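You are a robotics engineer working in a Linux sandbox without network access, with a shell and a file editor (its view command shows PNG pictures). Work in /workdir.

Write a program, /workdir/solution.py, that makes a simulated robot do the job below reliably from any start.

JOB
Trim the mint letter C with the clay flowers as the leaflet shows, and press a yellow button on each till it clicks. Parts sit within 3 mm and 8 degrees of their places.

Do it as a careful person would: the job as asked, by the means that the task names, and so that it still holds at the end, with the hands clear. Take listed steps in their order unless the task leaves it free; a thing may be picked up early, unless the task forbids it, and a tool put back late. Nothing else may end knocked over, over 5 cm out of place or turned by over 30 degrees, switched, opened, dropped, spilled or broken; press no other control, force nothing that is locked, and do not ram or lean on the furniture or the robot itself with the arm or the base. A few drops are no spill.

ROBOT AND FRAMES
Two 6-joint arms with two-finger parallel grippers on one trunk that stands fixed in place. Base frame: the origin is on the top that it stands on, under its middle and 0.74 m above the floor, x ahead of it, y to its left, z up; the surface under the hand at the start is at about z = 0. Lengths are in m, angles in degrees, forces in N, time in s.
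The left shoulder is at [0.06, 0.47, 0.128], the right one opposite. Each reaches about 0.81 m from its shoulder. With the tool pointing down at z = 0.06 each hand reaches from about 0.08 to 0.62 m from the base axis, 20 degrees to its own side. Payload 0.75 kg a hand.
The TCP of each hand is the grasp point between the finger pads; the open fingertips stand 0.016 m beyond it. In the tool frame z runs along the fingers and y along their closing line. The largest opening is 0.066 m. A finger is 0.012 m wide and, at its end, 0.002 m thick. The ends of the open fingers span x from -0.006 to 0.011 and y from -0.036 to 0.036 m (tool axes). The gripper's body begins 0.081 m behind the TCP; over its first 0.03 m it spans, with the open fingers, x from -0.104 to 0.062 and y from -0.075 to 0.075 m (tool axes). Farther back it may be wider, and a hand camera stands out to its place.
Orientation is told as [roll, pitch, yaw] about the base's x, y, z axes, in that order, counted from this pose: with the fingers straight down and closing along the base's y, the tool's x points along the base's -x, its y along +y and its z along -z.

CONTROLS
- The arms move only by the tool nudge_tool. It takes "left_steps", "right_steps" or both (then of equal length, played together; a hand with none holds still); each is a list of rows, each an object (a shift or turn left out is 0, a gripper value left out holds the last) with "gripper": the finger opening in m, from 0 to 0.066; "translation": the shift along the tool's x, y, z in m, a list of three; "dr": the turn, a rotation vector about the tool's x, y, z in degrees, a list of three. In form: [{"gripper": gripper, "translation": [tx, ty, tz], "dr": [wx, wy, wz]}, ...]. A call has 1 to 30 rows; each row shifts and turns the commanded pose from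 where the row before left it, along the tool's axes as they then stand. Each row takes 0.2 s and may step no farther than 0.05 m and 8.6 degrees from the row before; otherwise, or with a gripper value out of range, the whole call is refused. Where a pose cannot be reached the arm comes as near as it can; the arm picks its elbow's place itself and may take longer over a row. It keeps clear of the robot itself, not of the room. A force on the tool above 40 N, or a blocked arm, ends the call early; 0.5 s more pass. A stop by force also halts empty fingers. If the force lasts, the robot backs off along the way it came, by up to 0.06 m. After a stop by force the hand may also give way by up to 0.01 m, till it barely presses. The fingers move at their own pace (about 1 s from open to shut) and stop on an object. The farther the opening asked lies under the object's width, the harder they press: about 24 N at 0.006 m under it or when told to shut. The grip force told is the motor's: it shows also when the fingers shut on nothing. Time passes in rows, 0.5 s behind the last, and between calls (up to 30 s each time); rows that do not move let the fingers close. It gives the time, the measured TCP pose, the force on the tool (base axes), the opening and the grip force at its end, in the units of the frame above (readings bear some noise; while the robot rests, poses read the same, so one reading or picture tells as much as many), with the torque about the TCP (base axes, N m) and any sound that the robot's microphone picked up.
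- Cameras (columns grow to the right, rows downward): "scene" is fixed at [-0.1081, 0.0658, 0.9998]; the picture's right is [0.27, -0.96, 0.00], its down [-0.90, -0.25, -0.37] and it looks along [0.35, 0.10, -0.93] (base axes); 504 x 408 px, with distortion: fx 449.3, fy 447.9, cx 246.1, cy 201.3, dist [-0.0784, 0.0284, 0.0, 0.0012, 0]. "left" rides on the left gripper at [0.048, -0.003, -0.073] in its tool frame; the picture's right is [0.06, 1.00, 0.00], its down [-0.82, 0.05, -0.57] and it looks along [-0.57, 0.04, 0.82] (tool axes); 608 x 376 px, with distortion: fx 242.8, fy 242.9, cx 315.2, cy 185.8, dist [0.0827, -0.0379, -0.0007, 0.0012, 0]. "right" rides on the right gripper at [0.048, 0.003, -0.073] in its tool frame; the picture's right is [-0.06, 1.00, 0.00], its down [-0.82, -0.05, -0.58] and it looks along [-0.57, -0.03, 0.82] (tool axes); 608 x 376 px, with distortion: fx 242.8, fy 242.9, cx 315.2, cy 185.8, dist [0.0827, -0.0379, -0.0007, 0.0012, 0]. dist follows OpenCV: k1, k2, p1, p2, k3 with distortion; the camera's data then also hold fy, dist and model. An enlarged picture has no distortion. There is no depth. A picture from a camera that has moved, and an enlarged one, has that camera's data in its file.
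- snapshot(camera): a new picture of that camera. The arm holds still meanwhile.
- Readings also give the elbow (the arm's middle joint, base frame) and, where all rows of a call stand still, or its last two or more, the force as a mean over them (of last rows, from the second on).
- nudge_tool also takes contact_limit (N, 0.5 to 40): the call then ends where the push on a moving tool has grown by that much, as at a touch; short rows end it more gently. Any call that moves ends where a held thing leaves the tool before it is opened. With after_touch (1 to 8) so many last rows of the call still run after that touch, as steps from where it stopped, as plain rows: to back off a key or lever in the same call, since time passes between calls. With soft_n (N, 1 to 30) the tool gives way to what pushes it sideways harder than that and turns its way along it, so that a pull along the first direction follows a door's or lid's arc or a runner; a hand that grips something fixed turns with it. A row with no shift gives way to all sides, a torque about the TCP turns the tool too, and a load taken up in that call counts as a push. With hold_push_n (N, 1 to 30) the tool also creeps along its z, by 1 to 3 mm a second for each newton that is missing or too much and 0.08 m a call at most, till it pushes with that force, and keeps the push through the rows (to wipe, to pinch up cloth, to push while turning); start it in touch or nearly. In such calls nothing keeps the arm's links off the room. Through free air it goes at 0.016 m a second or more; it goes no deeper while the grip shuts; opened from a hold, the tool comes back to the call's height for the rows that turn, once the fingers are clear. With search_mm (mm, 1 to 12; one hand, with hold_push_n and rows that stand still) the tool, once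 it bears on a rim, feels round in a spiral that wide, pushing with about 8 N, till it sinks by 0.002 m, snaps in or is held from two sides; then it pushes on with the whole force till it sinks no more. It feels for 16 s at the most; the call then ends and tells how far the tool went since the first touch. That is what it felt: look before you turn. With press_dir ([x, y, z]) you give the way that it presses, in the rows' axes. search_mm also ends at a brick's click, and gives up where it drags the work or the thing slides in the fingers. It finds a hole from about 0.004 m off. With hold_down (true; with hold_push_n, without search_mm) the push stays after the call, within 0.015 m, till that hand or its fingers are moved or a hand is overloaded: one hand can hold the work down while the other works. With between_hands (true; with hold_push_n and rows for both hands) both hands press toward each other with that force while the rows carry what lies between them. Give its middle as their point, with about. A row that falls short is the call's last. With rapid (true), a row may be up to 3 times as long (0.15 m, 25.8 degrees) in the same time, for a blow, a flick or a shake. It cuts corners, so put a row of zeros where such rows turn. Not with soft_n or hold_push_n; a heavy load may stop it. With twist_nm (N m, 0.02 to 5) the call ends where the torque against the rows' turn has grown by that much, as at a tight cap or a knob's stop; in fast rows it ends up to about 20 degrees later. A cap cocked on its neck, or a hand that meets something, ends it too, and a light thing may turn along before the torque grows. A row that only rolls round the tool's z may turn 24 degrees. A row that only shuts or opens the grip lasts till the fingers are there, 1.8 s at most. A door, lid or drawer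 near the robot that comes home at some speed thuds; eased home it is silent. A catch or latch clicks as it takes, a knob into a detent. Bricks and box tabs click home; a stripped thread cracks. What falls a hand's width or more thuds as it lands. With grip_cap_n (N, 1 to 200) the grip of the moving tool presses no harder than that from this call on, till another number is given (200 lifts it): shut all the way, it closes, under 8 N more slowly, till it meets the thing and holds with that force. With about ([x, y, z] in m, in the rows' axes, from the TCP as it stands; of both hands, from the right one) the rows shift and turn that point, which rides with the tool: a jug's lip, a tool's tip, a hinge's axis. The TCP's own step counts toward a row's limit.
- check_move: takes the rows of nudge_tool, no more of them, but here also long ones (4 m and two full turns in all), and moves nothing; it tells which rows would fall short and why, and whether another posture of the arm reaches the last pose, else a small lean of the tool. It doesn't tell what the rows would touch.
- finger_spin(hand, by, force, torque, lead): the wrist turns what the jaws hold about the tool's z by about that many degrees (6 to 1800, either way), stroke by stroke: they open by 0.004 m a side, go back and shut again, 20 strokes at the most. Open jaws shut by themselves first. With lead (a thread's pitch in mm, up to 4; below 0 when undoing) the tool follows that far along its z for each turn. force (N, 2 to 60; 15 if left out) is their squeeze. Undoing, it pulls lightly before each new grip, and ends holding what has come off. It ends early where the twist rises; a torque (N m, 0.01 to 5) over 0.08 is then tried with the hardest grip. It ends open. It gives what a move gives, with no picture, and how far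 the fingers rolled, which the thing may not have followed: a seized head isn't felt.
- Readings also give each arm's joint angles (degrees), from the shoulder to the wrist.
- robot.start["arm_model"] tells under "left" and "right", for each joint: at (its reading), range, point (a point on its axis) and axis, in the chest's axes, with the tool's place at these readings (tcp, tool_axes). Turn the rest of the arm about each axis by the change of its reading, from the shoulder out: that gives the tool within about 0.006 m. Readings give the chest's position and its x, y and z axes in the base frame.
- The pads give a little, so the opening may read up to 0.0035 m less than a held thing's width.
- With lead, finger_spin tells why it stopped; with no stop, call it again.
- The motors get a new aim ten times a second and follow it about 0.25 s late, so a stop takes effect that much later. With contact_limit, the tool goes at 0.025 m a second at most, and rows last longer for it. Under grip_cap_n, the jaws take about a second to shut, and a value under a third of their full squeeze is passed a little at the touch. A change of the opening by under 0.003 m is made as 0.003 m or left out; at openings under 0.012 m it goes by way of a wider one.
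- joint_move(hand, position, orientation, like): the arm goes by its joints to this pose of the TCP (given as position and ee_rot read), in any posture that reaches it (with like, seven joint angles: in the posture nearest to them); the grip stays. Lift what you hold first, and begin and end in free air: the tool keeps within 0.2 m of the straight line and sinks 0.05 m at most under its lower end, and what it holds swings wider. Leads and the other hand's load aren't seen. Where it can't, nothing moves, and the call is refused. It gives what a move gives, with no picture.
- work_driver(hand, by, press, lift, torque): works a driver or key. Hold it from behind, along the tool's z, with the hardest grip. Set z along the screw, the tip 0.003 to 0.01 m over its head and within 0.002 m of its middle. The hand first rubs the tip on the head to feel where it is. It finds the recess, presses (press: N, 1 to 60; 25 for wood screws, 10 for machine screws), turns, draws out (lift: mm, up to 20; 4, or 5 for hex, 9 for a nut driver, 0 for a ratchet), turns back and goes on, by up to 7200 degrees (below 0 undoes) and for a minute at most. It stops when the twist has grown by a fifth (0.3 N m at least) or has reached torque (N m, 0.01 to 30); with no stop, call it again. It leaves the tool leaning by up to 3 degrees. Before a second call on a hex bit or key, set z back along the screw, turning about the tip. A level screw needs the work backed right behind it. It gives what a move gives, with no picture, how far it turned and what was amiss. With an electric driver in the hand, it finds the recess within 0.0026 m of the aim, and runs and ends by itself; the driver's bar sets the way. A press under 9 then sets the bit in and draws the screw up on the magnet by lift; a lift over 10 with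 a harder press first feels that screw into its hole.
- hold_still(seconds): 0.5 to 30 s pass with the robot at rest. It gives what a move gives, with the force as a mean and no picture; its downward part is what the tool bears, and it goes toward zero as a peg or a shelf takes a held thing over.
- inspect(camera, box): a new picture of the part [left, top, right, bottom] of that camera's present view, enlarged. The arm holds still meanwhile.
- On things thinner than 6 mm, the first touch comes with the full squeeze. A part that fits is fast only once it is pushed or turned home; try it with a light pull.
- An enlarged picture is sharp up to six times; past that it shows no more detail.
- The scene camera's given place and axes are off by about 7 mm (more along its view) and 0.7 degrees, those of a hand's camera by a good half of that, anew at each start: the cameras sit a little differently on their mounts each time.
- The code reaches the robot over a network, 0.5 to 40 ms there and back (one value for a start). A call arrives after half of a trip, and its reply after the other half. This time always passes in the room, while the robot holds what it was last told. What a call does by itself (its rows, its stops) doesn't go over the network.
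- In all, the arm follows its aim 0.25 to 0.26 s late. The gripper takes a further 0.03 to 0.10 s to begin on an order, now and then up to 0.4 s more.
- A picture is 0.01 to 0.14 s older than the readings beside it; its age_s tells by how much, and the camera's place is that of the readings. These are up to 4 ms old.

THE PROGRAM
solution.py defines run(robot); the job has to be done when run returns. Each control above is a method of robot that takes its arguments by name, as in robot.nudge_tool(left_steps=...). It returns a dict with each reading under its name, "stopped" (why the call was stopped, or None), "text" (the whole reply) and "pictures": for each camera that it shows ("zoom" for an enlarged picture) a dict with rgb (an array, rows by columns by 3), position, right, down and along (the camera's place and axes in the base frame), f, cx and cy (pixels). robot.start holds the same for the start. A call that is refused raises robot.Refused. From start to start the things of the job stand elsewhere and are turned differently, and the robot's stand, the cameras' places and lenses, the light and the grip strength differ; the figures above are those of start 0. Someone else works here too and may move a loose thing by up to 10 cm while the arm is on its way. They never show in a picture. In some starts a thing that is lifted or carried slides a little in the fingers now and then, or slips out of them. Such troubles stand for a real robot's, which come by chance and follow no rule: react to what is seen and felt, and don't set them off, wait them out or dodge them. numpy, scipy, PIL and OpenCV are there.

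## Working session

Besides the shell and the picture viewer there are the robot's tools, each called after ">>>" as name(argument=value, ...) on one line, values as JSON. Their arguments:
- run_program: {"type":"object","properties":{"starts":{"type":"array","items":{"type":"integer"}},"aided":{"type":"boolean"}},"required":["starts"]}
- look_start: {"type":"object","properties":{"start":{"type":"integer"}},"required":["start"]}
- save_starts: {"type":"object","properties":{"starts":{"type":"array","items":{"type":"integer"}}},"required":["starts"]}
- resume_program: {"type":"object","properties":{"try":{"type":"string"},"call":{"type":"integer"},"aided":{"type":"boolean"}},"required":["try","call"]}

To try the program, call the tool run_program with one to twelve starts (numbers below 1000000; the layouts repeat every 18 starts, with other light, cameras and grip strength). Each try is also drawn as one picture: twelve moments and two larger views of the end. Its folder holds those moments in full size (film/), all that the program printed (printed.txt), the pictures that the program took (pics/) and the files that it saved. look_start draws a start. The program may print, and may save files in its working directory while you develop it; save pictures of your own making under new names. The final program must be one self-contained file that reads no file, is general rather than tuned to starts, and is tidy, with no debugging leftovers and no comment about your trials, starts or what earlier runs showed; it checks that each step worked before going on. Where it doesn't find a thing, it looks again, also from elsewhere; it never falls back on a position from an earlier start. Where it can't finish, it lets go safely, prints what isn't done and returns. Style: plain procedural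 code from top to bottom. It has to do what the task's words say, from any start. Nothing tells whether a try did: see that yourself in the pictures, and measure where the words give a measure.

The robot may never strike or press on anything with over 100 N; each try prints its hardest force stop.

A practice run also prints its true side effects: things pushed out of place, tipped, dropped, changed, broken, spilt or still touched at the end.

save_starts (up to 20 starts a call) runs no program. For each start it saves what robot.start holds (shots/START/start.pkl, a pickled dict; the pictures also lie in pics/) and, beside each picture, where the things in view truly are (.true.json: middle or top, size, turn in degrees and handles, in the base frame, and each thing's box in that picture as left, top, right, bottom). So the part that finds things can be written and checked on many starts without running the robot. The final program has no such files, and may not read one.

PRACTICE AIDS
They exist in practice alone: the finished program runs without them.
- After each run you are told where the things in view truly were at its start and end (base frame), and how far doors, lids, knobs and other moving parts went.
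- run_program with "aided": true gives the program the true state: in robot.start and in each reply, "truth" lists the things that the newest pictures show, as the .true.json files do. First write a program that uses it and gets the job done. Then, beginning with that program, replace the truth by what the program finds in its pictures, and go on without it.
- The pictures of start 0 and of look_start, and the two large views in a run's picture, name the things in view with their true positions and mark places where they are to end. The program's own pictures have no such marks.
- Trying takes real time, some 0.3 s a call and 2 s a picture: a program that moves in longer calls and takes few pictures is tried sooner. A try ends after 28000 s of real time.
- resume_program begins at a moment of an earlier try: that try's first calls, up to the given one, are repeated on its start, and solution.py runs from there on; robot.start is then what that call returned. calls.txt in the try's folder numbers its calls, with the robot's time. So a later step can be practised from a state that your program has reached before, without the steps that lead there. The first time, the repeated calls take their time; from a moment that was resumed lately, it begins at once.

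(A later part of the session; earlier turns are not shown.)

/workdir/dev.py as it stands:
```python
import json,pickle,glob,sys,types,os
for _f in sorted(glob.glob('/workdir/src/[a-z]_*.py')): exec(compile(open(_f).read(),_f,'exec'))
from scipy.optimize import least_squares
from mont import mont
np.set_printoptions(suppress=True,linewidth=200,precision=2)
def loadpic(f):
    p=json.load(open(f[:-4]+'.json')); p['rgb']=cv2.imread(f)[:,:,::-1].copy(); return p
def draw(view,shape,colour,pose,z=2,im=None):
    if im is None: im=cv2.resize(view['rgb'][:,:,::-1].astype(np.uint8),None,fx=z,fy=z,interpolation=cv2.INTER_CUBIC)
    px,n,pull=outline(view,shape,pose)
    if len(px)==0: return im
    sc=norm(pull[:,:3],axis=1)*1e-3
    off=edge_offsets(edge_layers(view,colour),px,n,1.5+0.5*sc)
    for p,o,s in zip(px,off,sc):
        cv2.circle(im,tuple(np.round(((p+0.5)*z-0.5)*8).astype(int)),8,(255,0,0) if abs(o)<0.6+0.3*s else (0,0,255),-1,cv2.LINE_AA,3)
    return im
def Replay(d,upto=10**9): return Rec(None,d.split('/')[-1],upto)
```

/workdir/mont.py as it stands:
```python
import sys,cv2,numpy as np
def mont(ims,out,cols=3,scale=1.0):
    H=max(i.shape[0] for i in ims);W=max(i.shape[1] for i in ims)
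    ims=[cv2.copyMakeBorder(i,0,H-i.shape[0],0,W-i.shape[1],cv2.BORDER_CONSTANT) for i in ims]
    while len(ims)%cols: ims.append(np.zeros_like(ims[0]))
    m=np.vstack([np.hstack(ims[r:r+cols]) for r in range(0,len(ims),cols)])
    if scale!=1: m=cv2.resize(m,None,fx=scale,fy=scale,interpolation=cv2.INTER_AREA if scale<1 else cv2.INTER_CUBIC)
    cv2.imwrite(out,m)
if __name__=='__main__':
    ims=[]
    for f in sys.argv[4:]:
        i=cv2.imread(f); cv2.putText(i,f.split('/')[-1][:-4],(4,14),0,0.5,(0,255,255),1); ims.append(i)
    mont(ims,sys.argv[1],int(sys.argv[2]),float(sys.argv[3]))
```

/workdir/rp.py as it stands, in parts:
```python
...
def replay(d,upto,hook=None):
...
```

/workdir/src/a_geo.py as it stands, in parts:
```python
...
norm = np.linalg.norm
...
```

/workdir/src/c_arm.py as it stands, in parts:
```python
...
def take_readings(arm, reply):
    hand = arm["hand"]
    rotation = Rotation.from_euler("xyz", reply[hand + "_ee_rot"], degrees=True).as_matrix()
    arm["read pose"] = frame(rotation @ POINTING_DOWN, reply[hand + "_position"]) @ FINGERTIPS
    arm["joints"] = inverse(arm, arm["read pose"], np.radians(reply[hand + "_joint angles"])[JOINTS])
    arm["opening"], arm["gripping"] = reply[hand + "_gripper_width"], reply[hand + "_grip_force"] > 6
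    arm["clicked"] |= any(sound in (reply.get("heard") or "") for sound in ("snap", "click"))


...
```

```bash
cd /workdir; cat src/f_act.py src/g_run.py src/z_log.py tail.py; cat ed.py summ.py lg.sh pic.py rp.py
```

```text
# ---- Handling the parts ----

# How far a held part may have shifted and turned in the fingers, in its own frame, from the likeliest change on.
JUST_GRIPPED = [([0.002, 0.002, 0.0003], [1, 1, 5]), (0.004, 10)]
CARRIED = [(0.00015, [0.5, 0.5, 2]), ([0.0006, 0.0006, 0.003], 3), (0.004, 10)]


def name_of(kind, colour):
    return f"{colour} button" if kind == "button" else f"{kind} {colour} flower"


def like(pose, model, kind):
    """Of the poses that look the same for a part, the one turned most nearly like the model."""
    yaw = yaw_of(inv(pose) @ model)
    return pose @ upright([0, 0, 0], yaw if kind == "button" else yaw - wrap(yaw, np.pi / 6))


def measure_part(job, arm, part, pose):
    """The pose of a part that rests about at this pose."""
    kind, view = part["kind"], close_look(arm, pose[:3, 3])
    starts = PETAL_STARTS[:1 if kind == "button" else 3]
    found = observe(job, view, kind, part["colour"], lambda state: upright([*pose[:2, 3], part["place"][2]], yaw_of(pose)),
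                    spread_of([0.05, 0.05, 0.001], [1.5, 1.5, 20]), 0.004, starts)
    if found is None:
        raise RuntimeError(f"the {name_of(kind, part['colour'])} was lost from sight")
    return upright(found[:3, 3], yaw_of(found))


def pick_up(job, arm, part, lean):
    """Grips a loose part and lifts it. Nothing is picked up if a closer look doesn't show the part there."""
    kind, colour, grip = part["kind"], part["colour"], grip_of(part["kind"], lean)
    pose = best_turn(job, arm, kind, upright(part["place"]), grip, False)[1]
    travel(job, arm, pose @ grip @ frame(None, -UP * TRAVEL_HEIGHT / np.cos(lean)), OPEN)
    alike = (parts_like(look_round(job, arm, part["place"], 0.05), kind, colour)
             or parts_like(spot_parts(job, close_look(arm, part["place"], 0.09)), kind, colour))
    if not alike:
        return
    part = min(alike, key=lambda other: norm(other["place"] - part["place"]))
    job["loose"] = [other for other in job["loose"] if norm(other["place"] - part["place"]) > 0.012]
    pose = best_turn(job, arm, kind, measure_part(job, arm, part, upright(part["place"])), grip, False)[1]
    travel(job, arm, raised(pose @ grip, 0.02), WIDTH[kind] + 0.012)
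    pose = like(measure_part(job, arm, part, pose), pose, kind)
    go(arm, raised(pose @ grip, 0.005), pace=0.01)
    for attempt in range(8):
        pose = like(measure_part(job, arm, part, pose), pose, kind)
        error = pose_error(pose @ grip, hand_of(arm))
        dbg('pick', pose[:3, 3] * 1e3, error[:3] * 1e3, np.degrees(error[3:]))
        if norm(error[:3] / [0.0013, 0.0013, 0.0008]) < 1 + 0.15 * attempt:
            break
        steer(arm, error[:3])
    else:
        raise RuntimeError(f"the fingers could not be brought round the {name_of(kind, colour)}")
    set_grip(arm, WIDTH[kind] - 0.008)
    dbg('grip', arm['opening'], arm['gripping'])
    if not arm["gripping"]:
        raise RuntimeError(f"the fingers missed the {name_of(kind, colour)}")
    part["pose"] = inv(hand_of(arm) @ arm["mount"]) @ pose
    arm["held"], arm["clicked"] = part, False
    measure_held(arm, JUST_GRIPPED)
    go(arm, raised(hand_of(arm), 0.02), pace=0.01)


def measure_held(arm, changes=CARRIED):
    """The held part's pose before the camera, found by the least of these changes that explains the picture.

    The pose on record is replaced only by a large change, so that the fits' small errors don't add up.
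    """
    part = arm["held"]
    view = look(arm, apply(part["pose"], 0.005 * UP), 0.03 + 0.8 * WIDTH[part["kind"]])
    for lengths, degrees in changes:
        spread = spread_of(lengths, degrees)
        found = fit(view, SHAPES[part["kind"]], part["colour"], part["pose"], spread, 0.002 + np.max(lengths))
        surprise = found["shift"] @ inv(spread) @ found["shift"]
        dbg('held', round(found['share'], 2), found['count'], found['shift'][:3] * 1e3, np.degrees(found['shift'][3:]), round(surprise), arm['opening'])
        if found["share"] > 0.65 and surprise < 30:
            if np.max(lengths) > 0.001:
                part["pose"] = found["pose"]
            return found["pose"]
    raise RuntimeError(f"the {name_of(part['kind'], part['colour'])} doesn't lie right in the fingers")


def hand_for(arm, pose):
    """The hand's pose that brings the held part to a pose."""
    return pose @ inv(arm["mount"] @ arm["held"]["pose"])


def let_go(arm):
    """Takes the push off the held part, opens the fingers and lifts them clear."""
    follow(arm, [arm["joints"]])
    kind, arm["held"] = arm["held"]["kind"], None
    set_grip(arm, WIDTH[kind] + 0.01)
    go(arm, raised(hand_of(arm), 0.035), pace=0.015)


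def set_down(job, arm, spot):
    """Lays the held part on the table."""
    part = arm["held"]
    spot = best_turn(job, arm, part["kind"], spot, hand_for(arm, np.eye(4)), False)[1]
    travel(job, arm, hand_for(arm, raised(spot, 0.015)))
    go(arm, hand_for(arm, raised(spot, -0.0005)), pace=0.005)
    let_go(arm)
    job["loose"].append(dict(part, place=spot[:3, 3], doubt=0.0))


def offset_from_seat(job, arm, peg):
    """The seat's pose, and how far the held part is from it, as seen now."""
    held, view = measure_held(arm), look(arm)
    if not track_letter(job, view):
        job["letter seen"] = False
        raise RuntimeError("the letter is not where it was seen")
    pose = camera_of(view) @ held
    seat = like(seat_of(letter_of(job["state"]), arm["held"]["kind"], peg), pose, arm["held"]["kind"])
    dbg('offset', pose_error(pose, seat)[:3] * 1e3, np.degrees(pose_error(pose, seat)[3:]))
    return seat, pose_error(pose, seat)


def line_up(job, arm, peg, tip, aside):
    """Brings the held part to where the shoulder's swing takes it onto the peg's tip, or aside of it. Returns the gap."""
    for attempt in range(16):
        seat, offset = offset_from_seat(job, arm, peg)
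        gap, swing = offset[2] - tip, swing_of(arm)
        miss = offset[:3] - swing * (gap + 0.001) - UP * (tip - 0.001) - aside
        dbg('miss', attempt, miss[:2] * 1e3, round(gap * 1e3, 1))
        if norm(miss) > 0.008 or norm(offset[3:]) > 0.05 or gap > 0.013:
            go(arm, hand_for(arm, raised(seat, tip + 0.007)), pace=0.01)
        elif norm(miss) > 0.0006 + 0.00005 * attempt:
            steer(arm, swing * (0.0045 - gap) - miss, slack=0.0025)
        else:
            return gap
    raise RuntimeError("the part could not be lined up with its peg")


def lower_onto(job, arm, peg):
    """Slides the held part down its peg. Where it lands on the tip, it is tried again a little nearer or farther."""
    kind = arm["held"]["kind"]
    seat = best_turn(job, arm, kind, seat_of(letter_of(job["state"]), kind, peg), hand_for(arm, np.eye(4)), True)[1]
    travel(job, arm, hand_for(arm, raised(seat, TRAVEL_HEIGHT - seat[2, 3])))
    tip = LETTER_HEIGHT + PEG_HEIGHT - seat[2, 3]
    along = np.cross(hand_of(arm)[:3, 1], UP)
    for aside in (0, 0.0015, -0.0015):
        gap = line_up(job, arm, peg, tip, aside * along)
        for _ in range(2):
            steer(arm, -swing_of(arm) * (gap + 0.005), free=False)
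            loosen_letter(job, 0.0005, 0.3)
            offset = offset_from_seat(job, arm, peg)[1]
            gap = offset[2] - tip
            if norm(offset[:2]) > 0.004:
                break
            if gap < -0.003:
                return offset
        steer(arm, UP * (0.005 - gap), free=False)
    raise RuntimeError("the part did not go onto its peg")


def thread_flower(job, arm, peg):
    offset = lower_onto(job, arm, peg)
    for _ in range(5):
        steer(arm, np.r_[-0.5 * offset[:2], max(0.0005 - offset[2], -0.006)], free=False)
        loosen_letter(job, 0.0005, 0.3)
        offset = offset_from_seat(job, arm, peg)[1]
        if offset[2] < 0.002 and norm(offset[:2]) < 0.004:
            let_go(arm)
            return
    raise RuntimeError("the flower did not go down its peg")


def press_button(job, arm, peg):
    try:
        steer(arm, -UP * lower_onto(job, arm, peg)[2], free=False)
        for force in (8, 12, 17, 23):
            if not arm["clicked"]:
                push_down(arm, force)
                dbg('press', force, arm['clicked'], ROBOT.last[arm['hand'] + '_force'])
    finally:
        loosen_letter(job, 0.001, 0.5)
        if arm["clicked"]:
            job["placed"].add(BUTTONS[peg])
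            let_go(arm)
    if not arm["clicked"]:
        raise RuntimeError("the button did not click")


def sits_right(job, arm, step):
    """Whether the hand's camera shows a part in its place on the letter."""
    peg, kind, colour = step
    loosen_letter(job, 0.0005, 0.3)
    if not track_letter(job, look(arm)):
        return False
    seat = seat_of(letter_of(job["state"]), kind, peg)
    view = without_placed(job, close_look(arm, seat[:3, 3]), job["placed"] & set(BUTTONS) - {step})
    found = fit(view, SHAPES[kind], colour, inv(camera_of(view)) @ seat, spread_of(0.002, [2, 2, 15]), 0.003, PETAL_STARTS)
    shift = found["shift"]
    dbg('sits', step, round(found['share'], 2), found['count'], shift[:3] * 1e3, np.degrees(shift[3:]))
    turned = 0 if kind == "button" else wrap(shift[5], np.pi / 6)
    return found["share"] > 0.6 and norm(shift[:3]) < 0.0025 and norm([*shift[3:5], turned]) < np.radians(6)


# ---- The job ----

def order_of(part):
    """Of flowers the surest sighting comes first. Buttons go from left to right, like their pegs, after any on the letter."""
    return -part["place"][1] - 30 * part["place"][2] if part["kind"] == "button" else part["doubt"]


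def fetch(job, step):
    """Picks up a part for a step. One that no arm can take all the way is laid down where the other arm gets it."""
    peg, kind, colour = step
    if not parts_like(job["loose"], kind, colour) and not search(job, job["last place"], lambda: parts_like(job["loose"], kind, colour)):
        raise RuntimeError(f"no {name_of(kind, colour)} was found")
    part = min(parts_like(job["loose"], kind, colour), key=order_of)
    job["loose"] = [other for other in job["loose"] if other is not part]
    job["last place"] = part["place"]
    job["tried"] = [attempt for attempt in job["tried"] if attempt[0] == step]
    arm, lean, spot = plan_carry(job, part, seat_of(letter_of(job["state"]), kind, peg))
    dbg('PLAN', step, np.round(part['place'] * 1e3), arm['hand'], np.degrees(lean), None if spot is None else spot[:2, 3])
    job["tried"].append((step, arm["hand"], lean))
    pick_up(job, arm, part, lean)
    if arm["held"] and spot is not None:
        set_down(job, arm, spot)


def check_step(job, step):
    """Whether a part sits right, looked at from up to three sides."""
    seat = seat_of(letter_of(job["state"]), *step[1::-1])
    arm = nearest_arm(job, seat[:3, 3])
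    for lean in np.radians([0, 16, -16]):
        grip = grip_of("button", lean)
        cost, pose = best_turn(job, arm, "button", raised(seat, 0.05), grip, True)
        if cost < 100:
            travel(job, arm, pose @ grip, OPEN)
            if sits_right(job, arm, step):
                return True
    return False


def put_on(job, arm, step):
    """Puts the held part on its peg."""
    peg, kind, colour = step
    if kind == "button":
        press_button(job, arm, peg)
        sits_right(job, arm, step)
        return
    thread_flower(job, arm, peg)
    job["placed"].add(step)
    if not (sits_right(job, arm, step) or check_step(job, step)):
        job["placed"].remove(step)
        raise RuntimeError(f"the {name_of(kind, colour)} doesn't sit right")


def recover(job):
    """Gets the working hand clear after a mishap, and looks where the letter and the parts are now."""
    arm = job["working"]
    part = arm["held"]
    set_grip(arm, WIDTH[part["kind"]] - 0.008 if part else arm["opening"] + 0.01)
    if not arm["gripping"]:
        arm["held"] = None
    job["last place"] = hand_of(arm)[:3, 3]
    go(arm, raised(hand_of(arm), max(0.01, TRAVEL_HEIGHT + 0.01 - hand_of(arm)[2, 3])), pace=0.01)
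    loosen_letter(job, 0.002, 1)
    if not job["letter seen"] and not study_letter(job, arm):
        search(job, letter_of(job["state"])[:3, 3], lambda: job["letter seen"])
    if arm["held"]:
        part["mishaps"] = part.get("mishaps", 0) + 1
        if part["mishaps"] > 1:
            part["mishaps"] = 0
            set_down(job, arm, free_spot(job, part))
    elif part:
        count = len(parts_like(job["loose"], part["kind"], part["colour"]))
        search(job, job["last place"], lambda: len(parts_like(job["loose"], part["kind"], part["colour"])) > count)


def do_steps(job, steps):
    """Works through steps in their order. Returns whether all are done, and the flowers still sit right at the end."""
    mishaps, upset = 0, False
    for _ in range(10 * len(steps)):
        try:
            step = next((step for step in steps if step not in job["placed"]), None)
            if upset:
                upset = False
                recover(job)
            elif step is None:
                job["placed"] -= {step for step in steps if step in DESIGN and not check_step(job, step)}
                if job["placed"] >= set(steps):
                    return True
            elif job["working"] and job["working"]["held"]:
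                put_on(job, job["working"], step)
            else:
                fetch(job, step)
        except (RuntimeError, job["robot"].Refused) as mishap:
            print("Mishap:", mishap)
            dbg("MISHAP", mishap)
            mishaps, upset = mishaps + 1, job["working"] is not None
            if mishaps > 10:
                break
    return False


def run(robot):
    job = new_job(robot)
    try:
        survey(job)
        job["last place"] = letter_of(job["state"])[:3, 3]
        if do_steps(job, DESIGN):
            letter = letter_of(job["state"])
            do_steps(job, sorted(BUTTONS, key=lambda step: -apply(letter, PEGS[step[0]])[1]))
    except (RuntimeError, robot.Refused) as mishap:
        print("Stopped:", mishap)
    arm = job["working"]
    if arm and arm["held"]:
        set_down(job, arm, free_spot(job, arm["held"]))
    if arm:
        park(job, arm)
    for peg, kind, colour in DESIGN + BUTTONS:
        if (peg, kind, colour) not in job["placed"]:
            print(f"Not done: the {name_of(kind, colour)} on peg {peg + 1} from the letter's upper end.")


import pickle as _pickle, time as _time, traceback as _tb, glob as _glob, os as _os
def load_log(d):
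    log=_pickle.load(open(d+'/log.pkl','rb')); files=sorted(_glob.glob(d+'/pics/*.png'),key=lambda f:(int(_os.path.basename(f).split('_')[0]),f)); k=0
    need=[(c,r['pictures'][c]) for n,kw,r in log for c in sorted(r.get('pictures') or {}) if 'file' not in r['pictures'][c]]
    for (c,p),f in zip(need,files[len(files)-len(need):]):
        assert f.endswith(c+'.png'),(f,c); p['file']=_os.path.abspath(f)
    return log
def with_rgb(r):
    for p in (r.get('pictures') or {}).values():
        if 'rgb' not in p: p['rgb']=cv2.imread(p['file'])[:,:,::-1].copy()
    return r
class Done(BaseException): pass
class Rec:
    """Logs all calls; with (dir, upto) the first calls are answered from that run's log."""
    def __init__(s,robot,d=None,upto=0):
        s._r=robot; s.old=load_log('/workdir/runs/'+d) if d else None; s.upto=min(upto,len(s.old)-1) if d else 0
        s.start=with_rgb(s.old[0][2]) if d else robot.start
        s.Refused=robot.Refused if robot is not None else KeyError
        s.log=[('start',{},s.start)]; s.n=0; s.last=s.start; s.truth=s.start.get('truth'); s.notes=[]
    def __getattr__(s,name):
        def call(**kw):
            if s.n<s.upto:
                if s.old[s.n+1][0]!=name: raise Done(s.n+1,name,s.old[s.n+1][0])
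                r=with_rgb(s.old[s.n+1][2])
            elif s._r is None: raise Done(s.n+1,name)
            else: r=getattr(s._r,name)(**kw)
            s.n+=1
            s.log.append((name,kw,r))
            if 'left_position' in r: s.last=r
            if r.get('truth') is not None: s.truth=r['truth']
            return r
        return call
    def save(s):
        if s._r is None: return
        out=[(n,kw,{k:(v if k!='pictures' else {c:{a:b for a,b in p.items() if a!='rgb'} for c,p in v.items()}) for k,v in r.items()}) for n,kw,r in s.log]
        _pickle.dump(out,open('log.pkl','wb')); _pickle.dump(s.notes,open('notes.pkl','wb'))
np.set_printoptions(suppress=True,linewidth=200,precision=2)
ROBOT=None
_LINES=[]
def dbg(*a):
    _LINES.append(' '.join(str(x) for x in [getattr(ROBOT,'n','')]+[round(float(x),4) if isinstance(x,(float,np.floating)) else x for x in a]))
    if getattr(ROBOT,'_r',None) is None and not globals().get('QUIET'): print(_LINES[-1])
def save_dbg():
    open('dbg.txt','w').write('\n'.join(_LINES)+'\n')

_run=run
def run(robot):
    global ROBOT
    ROBOT=robot=robot if isinstance(robot,Rec) else Rec(robot,*RESUME)
    try: _run(robot)
    except Exception: print(_tb.format_exc()[-700:])
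    robot.save(); save_dbg()
import re
def edit(f,*pairs):
    f='/workdir/src/'+f; s=open(f).read()
    for a,b in pairs:
        assert s.count(a)==1,(f,a,s.count(a))
        s=s.replace(a,b)
    open(f,'w').write(s)
def put(f,name,new):
    f='/workdir/src/'+f; s=open(f).read()
    m=re.search(r'^def '+name+r'\(.*?(?=^def |\Z|^# ----)',s,re.S|re.M); assert m,name
    tail='\n\n' if m.end()<len(s) and new else ''
    s=s[:m.start()]+(new.strip('\n')+'\n' if new else '')+tail+s[m.end():]
    open(f,'w').write(s.rstrip('\n')+'\n')
import sys,re
for d in sys.argv[1:]:
    print('==',d); line=''
    for l in open(f'/workdir/runs/{d}/dbg.txt'):
        w=l.split()
        if len(w)<2: continue
        if w[1]=='PLAN':
            if line: print(line)
            m=re.match(r"(\d+) PLAN \((\d), '(\w+)', '(\w+)'\) \[(.*?)\] (\w+) (\S+) (.*)",l); xyz=[int(float(x)) for x in m[5].split()]
            line=f"{m[1]} p{m[2]} {m[3][0]}{m[4][:2]} {xyz[0]},{xyz[1]}{'^' if xyz[2]>10 else ''} {m[6][0]} {int(float(m[7]))}{'' if m[8]=='None' else ' relay'} |"; 
        elif w[1]=='pick': line+='.'
        elif w[1]=='grip': line+='G'
        elif w[1]=='miss': line+='m' if w[2]!='0' else ' M'
        elif w[1]=='press': line+=f' F{w[2]}{"!" if w[3]=="True" else ""}'
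        elif w[1]=='held' and float(w[2])<=0.65: line+='h'
        elif w[1]=='sits':
            m=re.search(r"\) (\S+) (\d+) \[(.*?)\] \[(.*?)\]",l); s=[float(x) for x in m[3].split()]; r=[float(x) for x in m[4].split()]
            bad=float(m[1])<0.75 or sum(x*x for x in s)>1.6**2 or abs(r[0])+abs(r[1])>5 or ('button' not in l and abs((r[2]+15)%30-15)>4)
            line+=' s' if not bad else f' S({w[0]} {m[1]} {m[3]} | {m[4]})'
        elif w[1]=='MISHAP': line+=f' <<{w[0]} '+' '.join(w[2:])[:70]+'>>'
    print(line)
#!/bin/bash
# lg.sh RUN from to [extra grep -v pattern]
awk -v a=$2 -v b=$3 '$1>=a && $1<=b' /workdir/runs/$1/dbg.txt | grep -v "fit .* 0.0 0 0.0" | grep -v -E "${4:-^$}" | sed -E 's/ +/ /g; s/\[ /[/g' | cut -c1-120; echo
import sys,pickle,glob,os,cv2
exec(open('/workdir/dev.py').read())
d=sys.argv[1]; log=load_log('runs/'+d); ims=[]
for a in sys.argv[4:]:
    lo,hi=(a.split('-')*2)[:2]
    for n in range(int(lo),int(hi)+1):
        for c,p in (log[n][2].get('pictures') or {}).items():
            i=cv2.imread(p['file']); cv2.putText(i,f'{n} {c}',(4,20),0,0.7,(0,255,255),2); ims.append(i)
mont(ims,'v/a.png',int(sys.argv[2]),float(sys.argv[3]))
import resource; resource.setrlimit(resource.RLIMIT_DATA,(1700<<20,1700<<20))
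# replay a run with its own solution.py up to a call; leaves JOB and the last views
import sys,pickle,glob,os,types,json
from scipy.optimize import least_squares
from mont import mont
def replay(d,upto,hook=None):
    src=open(f'/workdir/runs/{d}/solution.py').read().split('\nRESUME=')[0]
    G={'QUIET':True}; exec(compile(src,d,'exec'),G)
    R=G['ROBOT']=G['Rec'](None,d,upto); nj=G['new_job']; lk=G['look']; G['VIEWS']={}
    def new_job(r): G['JOB']=nj(r); return G['JOB']
    def look(*a,**k): v=lk(*a,**k); G['VIEWS'][R.n]=v; G['VIEWS'].pop(R.n-30,None); [G['VIEWS'].pop(k) for k in list(G['VIEWS']) if k<R.n-30]; [p.pop('rgb',None) for p in R.log[-1][2]['pictures'].values()]; return v
    G['new_job']=new_job; G['look']=look; G['print']=lambda *a:None
    if hook: hook(G)
    try: G['run'](R)
    except G['Done'] as e: pass
    G['print']=print
    return G
```

View /workdir/v/a.png

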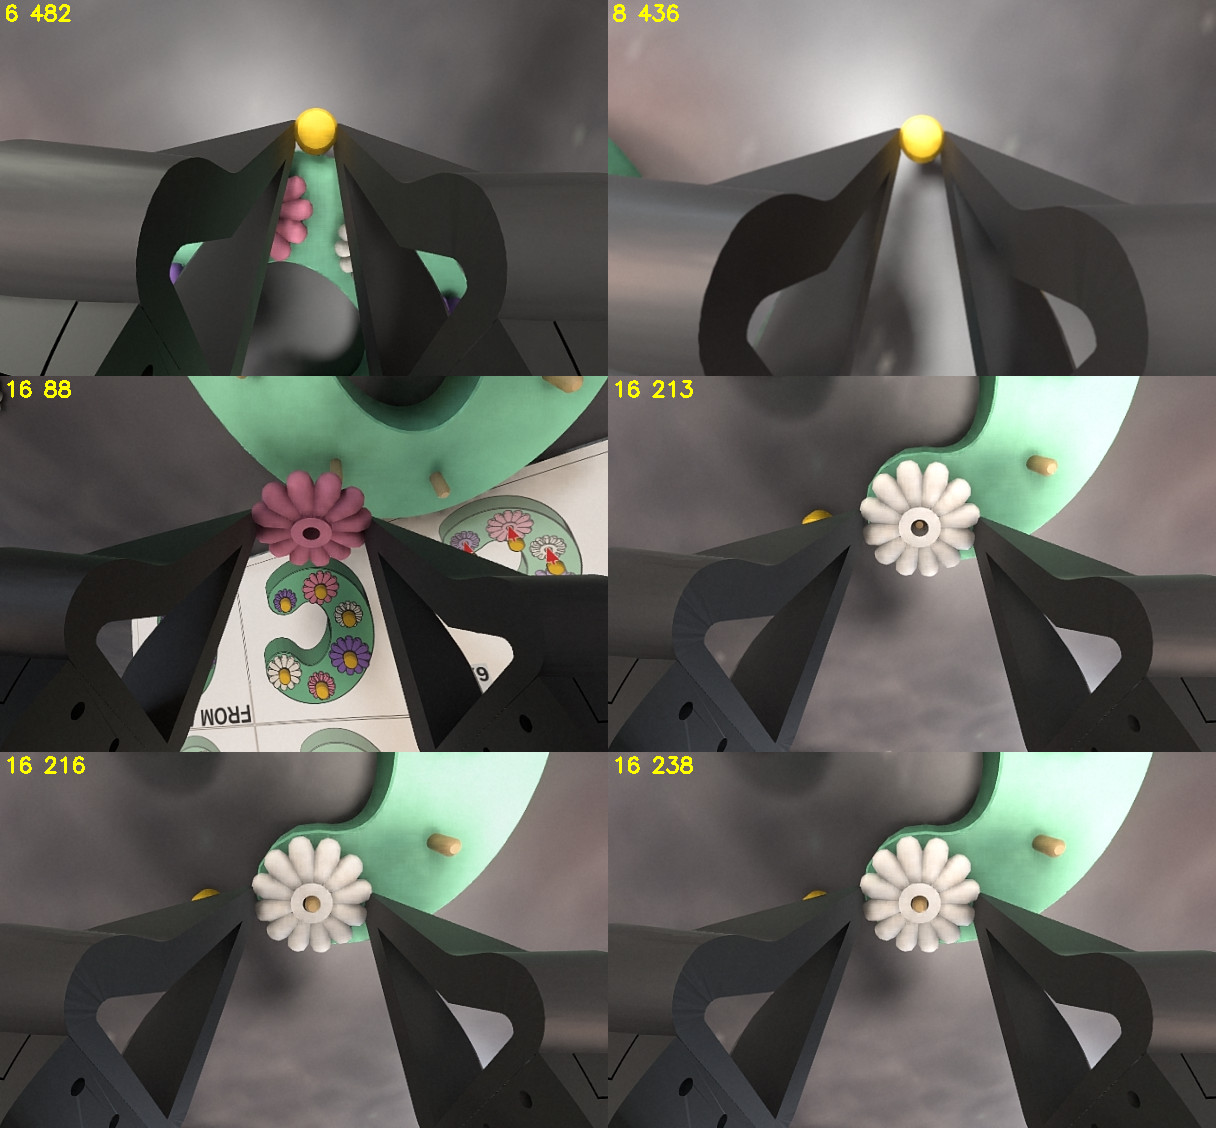

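```bash
cd /workdir; cat > w1.py <<'E'
exec(open('rp.py').read())
import numpy as np
for d,n in (('018_start6',480),('018_start8',434)):
    P=[]
    def hook(G):
        f=G['follow']
        def follow(arm,path,*a,**k):
            P.append((G['ROBOT'].n,arm['joints'].copy(),[p.copy() for p in path])); return f(arm,path,*a,**k)
        G['follow']=follow
    G=replay(d,n,hook)
    for m,j0,path in P[-3:]:
        if len(path)<20: continue
        print(d,m,np.degrees(j0))
        for p in path[::2]: print('   ',np.degrees(p))
    for k in range(n-2,n+1):
        nm,kw,r=G['ROBOT'].log[k]
        h='left' if 'left_steps' in kw else 'right'
        print(k,nm,r.get(h+'_joint angles'),r['stopped'],r['text'][:300].replace('\n',' | '))
E
timeout 550 python3 w1.py
```

```text
018_start6 478 [ 52.69  20.32  95.33  35.94  45.02 121.95]
    [ 52.11  20.98  94.27  37.06  46.94 118.31]
    [ 49.99  24.53  88.48  39.88  56.23 104.38]
    [48.57 29.44 80.22 40.21 67.28 92.18]
    [48.09 35.24 70.12 39.01 78.73 81.99]
    [48.44 41.99 57.97 37.06 90.62 72.95]
    [ 49.48  50.26  42.54  34.84 103.48  64.76]
    [ 51.06  66.21  11.37  34.09 123.    60.05]
    [ 53.05  66.59  11.37  28.15 128.23  45.4 ]
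    [ 55.35  66.86  11.37  21.31 132.07  30.46]
    [ 57.83  67.03  11.37  14.21 134.41  15.69]
    [ 60.41  67.1   11.37   7.12 135.28   1.14]
    [ 63.01  67.06  11.37   0.01 134.72 -13.42]
    [ 65.54  66.92  11.37  -7.16 132.65 -28.26]
    [ 67.89  66.67  11.37 -14.15 129.05 -43.28]
    [ 69.96  65.91  12.2  -20.25 123.69 -57.79]
    [ 71.63  52.01  39.3  -21.7  105.96 -63.87]
    [ 72.8   43.27  55.73 -23.96  92.72 -71.79]
    [ 73.3   36.3   68.38 -26.07  80.68 -80.57]
    [ 72.98  30.32  78.89 -27.56  69.08 -90.38]
    [ 72.09  26.24  85.83 -27.84  60.23 -99.25]
478 nudge_tool [52.6, 20.3, 0.0, 95.4, 36.0, 45.0, 121.9] None t: 583.4 | left_position: [0.3024, 0.0156, 0.0945] | left_ee_rot: [7.1, 34.0, 93.0] | left_force: [0.2, -1.3, -0.7] | left_wrist_torque: [0.05, -0.08, -0.02] | left_gripper_width: 0.0149 | left_grip_force: 22.6 | left_joint angles: [52.6, 20.3, 0.0, 95.4, 36.0, 45.0, 121.9] | left_elbow: [0.1569, 0.3429, 0.389] | rig
479 nudge_tool [54.7, 63.8, 0.0, 21.6, 21.1, 125.9, 31.7] None t: 587.9 | left_position: [0.2955, 0.0368, 0.0714] | left_ee_rot: [-3.7, 36.7, -31.8] | left_force: [15.5, -20.2, -2.5] | left_wrist_torque: [0.14, 0.2, -0.05] | left_gripper_width: 0.0149 | left_grip_force: 23.1 | left_joint angles: [54.7, 63.8, 0.0, 21.6, 21.1, 125.9, 31.7] | left_elbow: [0.2311, 0.2291, 0.2069] | 
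480 nudge_tool [54.8, 63.5, 0.0, 21.4, 20.7, 126.6, 30.7] None t: 588.6 | left_position: [0.2954, 0.038, 0.0749] | left_ee_rot: [-3.9, 36.5, -33.1] | left_force: [-5.4, 7.3, -4.6] | left_wrist_torque: [-0.28, -0.11, 0.13] | left_gripper_width: 0.0149 | left_grip_force: 23.2 | left_joint angles: [54.8, 63.5, 0.0, 21.4, 20.7, 126.6, 30.7] | left_elbow: [0.2299, 0.2291, 0.2079] | l
018_start8 432 [ 57.13  17.05 102.15 -37.15  55.13 -93.17]
    [ 57.55  18.25 100.27 -36.9   57.46 -90.79]
    [ 58.82  24.01  90.97 -35.04  68.01 -81.18]
    [ 59.19  31.03  79.11 -32.14  79.85 -71.81]
    [ 58.71  38.76  65.45 -28.86  91.95 -63.04]
    [ 57.6   47.71  48.97 -25.44 104.84 -54.5 ]
    [ 56.04  62.11  21.14 -22.85 122.52 -47.43]
    [ 54.18  62.54  21.14 -15.1  126.58 -31.71]
    [ 52.16  62.84  21.14  -7.47 129.03 -16.34]
    [ 50.09  63.02  21.14  -0.36 129.83  -1.61]
    [ 48.07  63.07  21.14   6.4  129.04  12.83]
    [ 46.21  63.01  21.14  13.07 126.63  27.43]
    [ 44.62  62.85  21.14  19.61 122.58  42.34]
    [ 43.43  62.58  21.14  25.53 117.01  57.22]
    [ 42.76  62.21  21.14  30.11 110.29  71.6 ]
    [42.75 54.98 34.79 31.84 97.04 81.46]
    [43.55 46.15 51.5  32.45 82.08 90.39]
    [ 45.26  40.04  62.69  32.14  69.07 101.79]
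    [ 47.93  35.62  70.56  29.53  57.35 116.22]
    [ 50.65  33.31  74.58  24.71  49.52 130.64]
432 nudge_tool [57.1, 17.1, 0.0, 102.1, -37.1, 55.1, -93.2] None t: 558.4 | left_position: [0.3834, 0.1517, 0.0813] | left_ee_rot: [-2.1, 31.7, -171.1] | left_force: [-0.9, 2.0, -1.0] | left_wrist_torque: [0.02, 0.05, 0.01] | left_gripper_width: 0.015 | left_grip_force: 22.3 | left_joint angles: [57.1, 17.1, 0.0, 102.1, -37.1, 55.1, -93.2] | left_elbow: [0.139, 0.348, 0.397] | rig
433 nudge_tool [53.3, 61.7, 0.0, 24.5, -11.1, 125.9, -23.5] None t: 562.2 | left_position: [0.3749, 0.0994, 0.0713] | left_ee_rot: [-2.2, 33.6, -73.5] | left_force: [-11.4, 16.2, -2.4] | left_wrist_torque: [-0.24, -0.22, -0.12] | left_gripper_width: 0.015 | left_grip_force: 22.9 | left_joint angles: [53.3, 61.7, 0.0, 24.5, -11.1, 125.9, -23.5] | left_elbow: [0.2351, 0.2359, 0.21
434 nudge_tool [43.9, 47.4, 0.0, 56.4, 12.8, 109.1, 23.0] None t: 565.0 | left_position: [0.3518, 0.1309, 0.0527] | left_ee_rot: [0.8, 35.1, -21.3] | left_force: [18.7, -17.2, -1.8] | left_wrist_torque: [0.15, 0.3, -0.01] | left_gripper_width: 0.015 | left_grip_force: 23.2 | left_joint angles: [43.9, 47.4, 0.0, 56.4, 12.8, 109.1, 23.0] | left_elbow: [0.2481, 0.2889, 0.287] | rig
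```

```bash
cd /workdir; python3 - <<'E'
import pickle,numpy as np
s=pickle.load(open('shots/0/start.pkl','rb'))
m=s['arm_model']['left']
p=np.array(m['point']); print(np.round(p,4)); print(np.round(m['axis'],3)); print(m['at'],m['range']); print(m['tcp'])
print(np.linalg.norm(p[3]-p[1]),np.linalg.norm(p[5]-p[3]),np.linalg.norm(np.array(m['tcp'])-p[5]))
E
./lg.sh 018_start10 60 175 "fit|held"; python3 summ.py 018_start10 018_start14
```

```text
[[ 0.06    0.47   -0.048 ]
 [ 0.06    0.47    0.    ]
 [ 0.06    0.47    0.    ]
 [ 0.0891  0.448   0.3037]
 [ 0.2377  0.3357  0.3764]
 [ 0.312   0.2795  0.4128]
 [ 0.3113  0.2801  0.3081]]
[[ 0.     0.    -1.   ]
 [ 0.603  0.798  0.   ]
 [ 0.     0.     0.   ]
 [ 0.603  0.798  0.   ]
 [-0.743  0.562 -0.364]
 [ 0.603  0.798  0.001]
 [ 0.007 -0.006  1.   ]]
[37.08, -4.38, 0.0, 73.06, -0.04, 111.84, 36.96] [[-175.0, 175.0], [-104.0, 70.0], [0.0, 0.0], [2.0, 178.0], [-175.0, 175.0], [-105.0, 126.0], [-175.0, 175.0]]
[0.3107, 0.2807, 0.2131]
0.30588314762340213 0.2999657813818103 0.19970783660137126
61 offset [0.36 -0.64 21.05] [-0.48 -0.03 -0.11]
61 miss 1 [0. -1.32] 5.1
61 steer [-0.04 1.26 -0.55] [0.06 0. -0.26]
62 short right 2 [0.07 0.03 0. 0.08 0.42 -0.1 ] [4. 9. 1.] 
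64 offset [1.54 1.85 23.12] [0.11 -0.25 -0.11]
64 miss 2 [1.08 0.97] 7.1
64 steer [-1.22 -1.25 -2.62] [0.05 0. 0.32]
65 short right 2 [0.02 -0.05 -0.11 0.15 -0.09 -0.07] [-3. -8. -4.] 
67 offset [0.76 -0.47 20.04] [-0.41 -0.11 -0.04]
67 miss 3 [0.46 -1.04] 4.0
67 steer [-0.44 1.1 0.46] [0.09 0. -0.16]
68 short right 2 [0.1 0.01 -0.09 -0.12 0.18 -0. ] [-4. -7. -3.] 
70 offset [0.83 0.36 20.65] [-0.19 -0.09 -0.07]
70 miss 4 [0.5 -0.27] 4.7
70 steer [-0.57 -1.09 -9.65] [0. 0.97 0. ]
71 short right 4 [0.03 -0.18 0.22 0.07 -0.02 0.08] [0. 0. -2.] 
73 offset [0.61 -0.02 10.32] [-1.09 0.29 0.09]
73 steer [-0.31 0.01 -6. ] [0. 0.71 -0.17]
74 short right 3 [-0.02 0.2 -0.2 0.01 0.34 -0.18] [0. 2. -0.] 
76 offset [0.21 0.24 5.75] [-1.23 0.43 0.06]
76 steer [-0.11 -0.12 -5.25] [0. 0.62 -0.15]
77 short right 3 [-0.06 0.03 0.08 0.09 0.14 -0.14] [-3. -5. -2.] 
79 offset [0.22 0.75 1.4 ] [-1.51 0.52 0.04]
80 short right 1 [0.02 -0.03 0.3 -0.08 -0.36 0.09] [-6. -12. -2.] 
82 short right 5 [0.01 -0.13 -0.16 -0.08 0.44 0.29] [2. 4. 0.] 
84 sits (4, 'large', 'pink') 0.96 92 [0.59 -0.91 -0.48] [-0.9 -0. -0.68]
84 PLAN (2, 'large', 'purple') [370. 184. 0.] left -24.0 None
85 short right 23 [-0.01 0.5 -0.3 0.15 0.08 0.01] [-4. 2. -4.] 
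86 short left 10 [0.25 0.11 0.18 -0.57 -0.01 0.41] [1. -2. -1.] 
88 round [('large', 'purple', [371.0, 181.0, 0.0])]
90 short left 4 [0.04 -0.29 0.19 0.05 -0.36 -0.15] [4. -2. -0.] 
91 short left 4 [-0.12 0.06 0.03 -0.11 0.01 0.07] [3. -5. -1.] 
93 short left 4 [0.11 -0.04 -0.1 -0.1 0.2 0.38] [4. -3. -0.] 
94 pick [372.76 182.64 -0.24] [-0.09 -0.64 -4.43] [-0.02 0.02 0.23]
94 steer [-0.09 -0.64 -4.43] [0.07 0.81 -0.3 ]
95 short left 3 [-0.06 -0.06 0.09 -0.52 -0.26 0.38] [-1. 0. -4.] 
96 pick [372.7 182.91 -0.11] [1.05 0.52 0.55] [-0.46 -0.65 0.31]
97 grip 0.0462 True
99 short left 4 [0.01 -0.09 0.24 0.04 -0.46 -0.16] [5. -3. -0.] 
100 short left 4 [0.02 0.09 -0.16 0.26 0.25 -0.29] [3. -2. 0.] 
101 short left 9 [0.27 0.21 -0.56 -0.34 0.26 0.47] [4. -8. 1.] 
103 offset [1.42 1.79 36.6 ] [0.11 -0.19 -0.48]
103 miss 0 [0.55 3.75] 20.6
104 short left 4 [-0.25 -0.31 0.29 0.37 -0.53 -0.65] [-6. 11. -5.] 
106 offset [-1.97 0.33 20.83] [0.5 0.07 0.04]
106 miss 1 [-2.26 1.01] 4.8
106 steer [2.25 -0.97 -0.33] [-0.17 0.29 -0.41]
107 short left 2 [0.02 -0.26 0.58 0.18 -0.12 -0.05] [1. -2. -1.] 
109 offset [1.63 -2.09 21.28] [0.4 -0.13 0.21]
109 miss 2 [1.32 -1.37] 5.3
109 steer [-1.36 1.46 -0.78] [0.07 0. 0.41]
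110 short left 2 [-0.09 0.02 -0.19 0.2 -0. -0.07] [-4. 8. -4.] 
112 offset [-0.45 0.35 17.81] [0.92 -0.14 -0.03]
112 miss 3 [-0.6 0.69] 1.8
112 steer [0.74 -1.02 2.69] [0. 0. -0.2]
113 short left 2 [0.03 -0. 0.19 -0.04 0.22 0.12] [1. -3. 0.] 
115 offset [0.73 -1.49 20.02] [0.55 -0.34 -0.06]
115 miss 4 [0.48 -0.9 ] 4.0
115 steer [-0.45 0.85 0.48] [0. 0. 0.23]
116 short left 2 [0.02 0.07 -0.38 0.04 0.15 0.02] [-2. 2. -2.] 
118 offset [0.32 0.24 17.39] [0.75 -0.32 0.05]
118 miss 5 [0.2 0.53] 1.4
118 steer [-0.34 0.78 -6.39] [0. 0.64 0. ]
119 short left 3 [-0.02 0.24 -0.11 0.01 0.41 -0.01] [4. -11. 2.] 
121 offset [0.28 -0.03 13.52] [0.83 -0.33 -0.07]
121 steer [-0.14 0.32 -2.52] [0. 0.25 0. ]
122 short left 2 [-0. 0.16 0.13 -0.15 0.04 0.1 ] [-3. 3. -2.] 
124 offset [0.13 -0.75 13.49] [0.74 -0.2 -0.09]
124 steer [0. 0. 7.51] [0. -0.9 0.24]
125 short left 3 [-0.01 0.06 -0.31 0.01 0.3 -0.04] [-1. 2. -3.] 
127 offset [0.02 -0.56 19.97] [0.05 -0.52 -0.02]
127 miss 0 [-0.62 1.47] 4.0
127 steer [0.65 -1.54 0.53] [0. 0. -0.37]
128 short left 2 [-0.01 -0.03 0.2 0.08 -0.12 -0.09] [2. -3. 0.] 
130 offset [0.94 -2.82 22.99] [-0.29 -0.69 -0.05]
130 miss 1 [0.16 -0.47] 7.0
130 steer [-0.58 1.35 -11.99] [0. 1.2 0. ]
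131 short left 4 [-0.01 0.48 -0. 0.02 0.22 0.1 ] [-1. 2. 0.] 
133 offset [1.18 -2.39 16.15] [0.19 -0.58 -0.09]
133 steer [-0.27 0.64 -5.15] [0. 0.51 0. ]
134 short left 3 [-0.03 0.49 0.02 0.13 0.12 -0.12] [3. -4. 2.] 
136 offset [1.44 -2.73 16.22] [0.14 -0.7 -0.04]
136 steer [0. 0. 4.78] [0. -0.57 0.15]
137 short left 3 [-0.01 0.2 -0.39 0.2 0.2 -0.16] [1. -1. -2.] 
139 offset [1.22 -1.81 20.57] [-0.16 -0.93 -0.01]
139 miss 0 [1.33 -2.61] 4.6
139 steer [-1.34 2.62 -0.07] [0. -0.42 0.67]
140 short left 2 [0.01 -0.09 0.06 -0.07 -0.12 0.07] [0. 0. -2.] 
142 offset [-0.19 1.07 19.69] [0.17 -0.75 -0.07]
142 miss 1 [-0.04 0.17] 3.7
142 steer [-0.44 1.03 -8.69] [0. 0.87 0. ]
143 short left 4 [0.01 0.48 -0.02 -0.09 0.1 0.09] [0. -2. 0.] 
145 offset [-0.49 1.4 15.76] [0.42 -0.6 -0.07]
145 steer [-0.26 0.59 -4.76] [0. 0.48 0. ]
146 short left 3 [-0.01 0.42 0.03 0. 0.04 -0.01] [5. -12. 3.] 
148 offset [-0.45 1.1 15.38] [0.4 -0.6 -0.07]
148 steer [0. 0. 5.62] [0. -0.68 0.18]
149 short left 3 [0.02 0.15 -0.39 0.08 0.16 0.13] [4. -9. -0.] 
149 MISHAP the part did not go onto its peg
151 short left 5 [0.04 0.12 -0.52 0.08 0.1 0.12] [-2. 2. -1.] 
152 short left 2 [-0.04 -0.07 0.44 0.14 -0.3 -0.21] [2. -4. 2.] 
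154 offset [0.91 -2.25 39.75] [-0. -0.03 0.42]
154 miss 0 [-0.01 -0.12] 23.8
155 short left 4 [0.15 0.06 0. -0.11 0.38 0.21] [0. -4. -2.] 
157 offset [1.67 -0.03 24.26] [-0.43 -0.11 0.04]
157 miss 1 [1.22 0.99] 8.3
157 steer [-1.41 -0.58 -3.76] [0.15 0.44 -0.1 ]
158 short left 2 [-0.06 0.07 -0.01 0.24 -0.29 -0.34] [-4. 8. -3.] 
160 offset [-0.03 0.36 20.78] [0.09 -0. 0.02]
160 miss 2 [-0.33 1.04] 4.8
160 steer [0.31 -1. -0.28] [0. 0. -0.25]
161 short left 2 [-0. 0.05 0.2 -0.02 -0.29 -0.02] [2. -5. 2.] 
163 offset [0.49 -0.97 23.49] [-0.08 -0.08 0.03]
163 miss 3 [0.07 -0.02] 7.5
163 steer [-0.61 1.4 -12.49] [0. 1.26 0. ]
164 short left 5 [-0.01 0.22 -0.08 0.03 0.1 0.03] [5. -11. 2.] 
166 offset [-0.06 0.36 12.92] [0.85 0.3 0.07]
166 steer [0.03 -0.18 -6. ] [0. 0.75 -0.23]
167 short left 3 [0.03 0.24 -0.31 -0.22 0.15 0.21] [-2. 2. -1.] 
169 offset [-0.51 0.35 7.74] [1.06 0.5 -0.06]
169 steer [0.25 -0.17 -6. ] [0. 0.77 -0.26]
170 short left 3 [-0.03 0.24 -0.1 0.08 -0.03 -0.06] [3. -3. -1.] 
172 offset [-0.42 0.42 3.26] [1.42 0.68 0.07]
172 steer [0.21 -0.21 -2.76] [0. 0.38 -0.16]
173 short left 2 [0.04 0.05 0.01 -0.09 -0.16 0.11] [-4. 8. -4.] 
175 offset [-0.77 0.3 0.92] [1.68 0.83 -0.14]

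== 018_start10
38 p4 lpi 141,-225 r -24 |...G Mmmmm s
84 p2 lpu 370,184 l -24 |..G Mmmmmm Mm Mm <<149 the part did not go onto its peg>> Mmmm s
180 p0 lwh 282,-389 r 8 | <<188 the large white flower was lost from sight>> <<190 no arm reaches the white part and its peg>>
199 p0 lwh 279,-306 r -8 |..G Mmmm s
243 p5 spu 242,199 l 8 |...G Mmm s
287 p3 swh 488,-263 r 16 |..G Mmm s
327 p1 spi 151,168 l -16 |...G Mmmmmm S(377 0.95 -1.58  0.33 -0.22 |  1.48  1.72 -1.09) S(380 0.97  1.19 -0.99 -1.72 | -1.42  0.03 -0.64) s s s s s
401 p5 bye 302,167 l 8 |.....G Mm Mmmm F8! s
458 p4 bye 228,134 l 16 |...G Mmmmm F8! s
503 p0 bye 71,70 l 24 |..G Mmmmmmm F8! s
551 p3 bye 74,-64 r 24 |..G Mmmmm Mmm F8 F12! s
609 p1 bye 71,-215 r 0 |..G Mmmm F8! s
646 p2 bye 66,-278 r 8 |..G Mmmmm F8! s
== 018_start14
40 p4 lpi 248,-227 r -16 |...G Mmmm <<90 the flower did not go down its peg>> Mmmmm s
121 p2 lpu 337,294 l 0 |..G <<138 the left arm was stopped: stopped in row 10 (left hand): the held thin>>
145 p2 lpu 314,155 l 8 |...G Mmm s
186 p0 lwh 248,-134 r 16 |...G Mm s
227 p5 spu 437,83 l -16 |...G Mmm s
268 p3 swh 471,-206 r -24 | <<276 the small white flower was lost from sight>>
278 p3 swh 723,364 l -32 |
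308 p3 swh 720,373 l 32 |
338 p3 swh 524,-236 r -32 |...G Mmmm <<386 the flower did not go down its peg>> Mm <<412 the flower did not go down its peg>>
420 p3 swh 210,-60 l -16 |...G Mmmm s
466 p1 spi 321,204 l -8 |...G Mmm s s s s s s s
528 p3 bye 221,349 l 0 |...G Mmmmmmmm F8! s
579 p2 bye 214,250 l 0 |...G Mmmm F8! s
618 p4 bye 123,189 l 0 |...G Mmmm F8! s
657 p1 bye 386,8 l -16 |...G Mmm F8! s
696 p5 bye 135,-102 r 16 |..G Mmm Mmmmmmmmmm F8! s
767 p0 bye 316,-341 r 16 |.....G Mmmmm Mm Mmmmmmmm F8 F12! s
```

```bash
cd /workdir; python3 pic.py 018_start14 3 0.7 272-276 281-283 309-313 >/dev/null; ./lg.sh 018_start14 268 342 "short|fit letter|fit large|fit small"; python3 - <<'E'
import json,glob,numpy as np
P=[]
for f in sorted(glob.glob('/workdir/shots/*/pics/*scene.true.json')):
    d=json.load(open(f)); 
    if not P: print(json.dumps(d)[:1500])
    P.append(d)
print(len(P))
E
```

```text
268 sits (5, 'small', 'purple') 0.96 92 [0.04 -0.1 -0.32] [-1.56 -1.73 -0.1 ]
268 PLAN (3, 'small', 'white') [471. -206. 0.] right -24.0 None
272 round [('small', 'white', [469.0, -205.0, 0.0])]
276 MISHAP the small white flower was lost from sight
278 PLAN (3, 'small', 'white') [723. 364. 0.] left -32.0 None
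281 round []
285 round []
287 round []
290 round []
293 round []
295 round []
297 round []
303 round [('small', 'pink', [317.0, 202.0, 0.0]), ('button', 'yellow', [221.0, 349.0, 0.0]), ('button', 'yellow', [210.
308 round [('small', 'pink', [317.0, 204.0, 0.0]), ('button', 'yellow', [221.0, 351.0, 0.0]), ('button', 'yellow', [210.
308 PLAN (3, 'small', 'white') [720. 373. 0.] left 32.0 None
311 round []
314 round []
316 round []
318 round []
321 round []
324 round []
326 round []
330 round [('button', 'yellow', [213.0, 250.0, 0.0]), ('button', 'yellow', [122.0, 189.0, 0.0])]
334 round [('button', 'yellow', [214.0, 250.0, 0.0]), ('button', 'yellow', [123.0, 189.0, 0.0])]
338 round [('small', 'pink', [321.0, 204.0, 0.0]), ('button', 'yellow', [123.0, 189.0, 0.0])]
338 PLAN (3, 'small', 'white') [524. -236. 0.] right -32.0 None
342 round [('small', 'white', [517.0, -237.0, 0.0])]

{"time_s": 0.0, "things": [{"name": "pegged cee letter", "centre": [0.35, 0.059, 0.024], "size": [0.142, 0.196, 0.048], "yaw": -90.0, "tilt": 0, "foot_top_z": [0.0, 0.048], "box": [268, 142, 333, 222]}, {"name": "large clay flower", "centre": [0.285, -0.233, 0.005], "size": [0.049, 0.049, 0.009], "yaw": 111.0, "tilt": 0, "foot_top_z": [0.0, 0.009], "box": [403, 226, 425, 247]}, {"name": "small clay flower", "centre": [0.429, 0.267, 0.005], "size": [0.034, 0.034, 0.009], "yaw": 32.0, "tilt": 0, "foot_top_z": [0.0, 0.009], "box": [217, 128, 231, 141]}, {"name": "large clay flower", "centre": [0.182, 0.059, 0.005], "size": [0.049, 0.049, 0.009], "yaw": -80.0, "tilt": 0, "foot_top_z": [0.0, 0.009], "box": [271, 237, 293, 258]}, {"name": "small clay flower", "centre": [0.313, -0.133, 0.005], "size": [0.034, 0.034, 0.009], "yaw": 3.0, "tilt": 0, "foot_top_z": [0.0, 0.009], "box": [367, 208, 382, 222]},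 {"name": "large clay flower", "centre": [0.079, -0.195, 0.005], "size": [0.049, 0.049, 0.009], "yaw": -42.0, "tilt": 0, "foot_top_z": [0.0, 0.009], "box": [373, 309, 396, 332]}, {"name": "small clay flower", "centre": [0.197, 0.373, 0.005], "size": [0.034, 0.034, 0.009], "yaw": 74.0, "tilt": 0, "foot_top_z": [0.0, 0.009], "box": [146, 200, 161, 214]}, {"name": "flower button", "centre": [0.294, -0.059, 0.007], "size": [0.016, 0.016, 0.013], "yaw": 125.0, "tilt": 0, "foot_top_z": [0.0, 0.013], "box": [338, 211, 346, 219]}, {"name": "flower button", "centre": [0.434, 0.391, 0.007], "si
18
```

```bash
cd /workdir; python3 pic.py 018_start14 3 0.7 272-276 279-281 283-285 309-311 340-343 >/dev/null; ls runs/018_start14/film | head -20
```

```text
00_0s.png
01_49s.png
02_86s.png
03_126s.png
04_182s.png
05_230s.png
06_320s.png
07_400s.png
08_557s.png
09_770s.png
10_854s.png
11_994s.png
```

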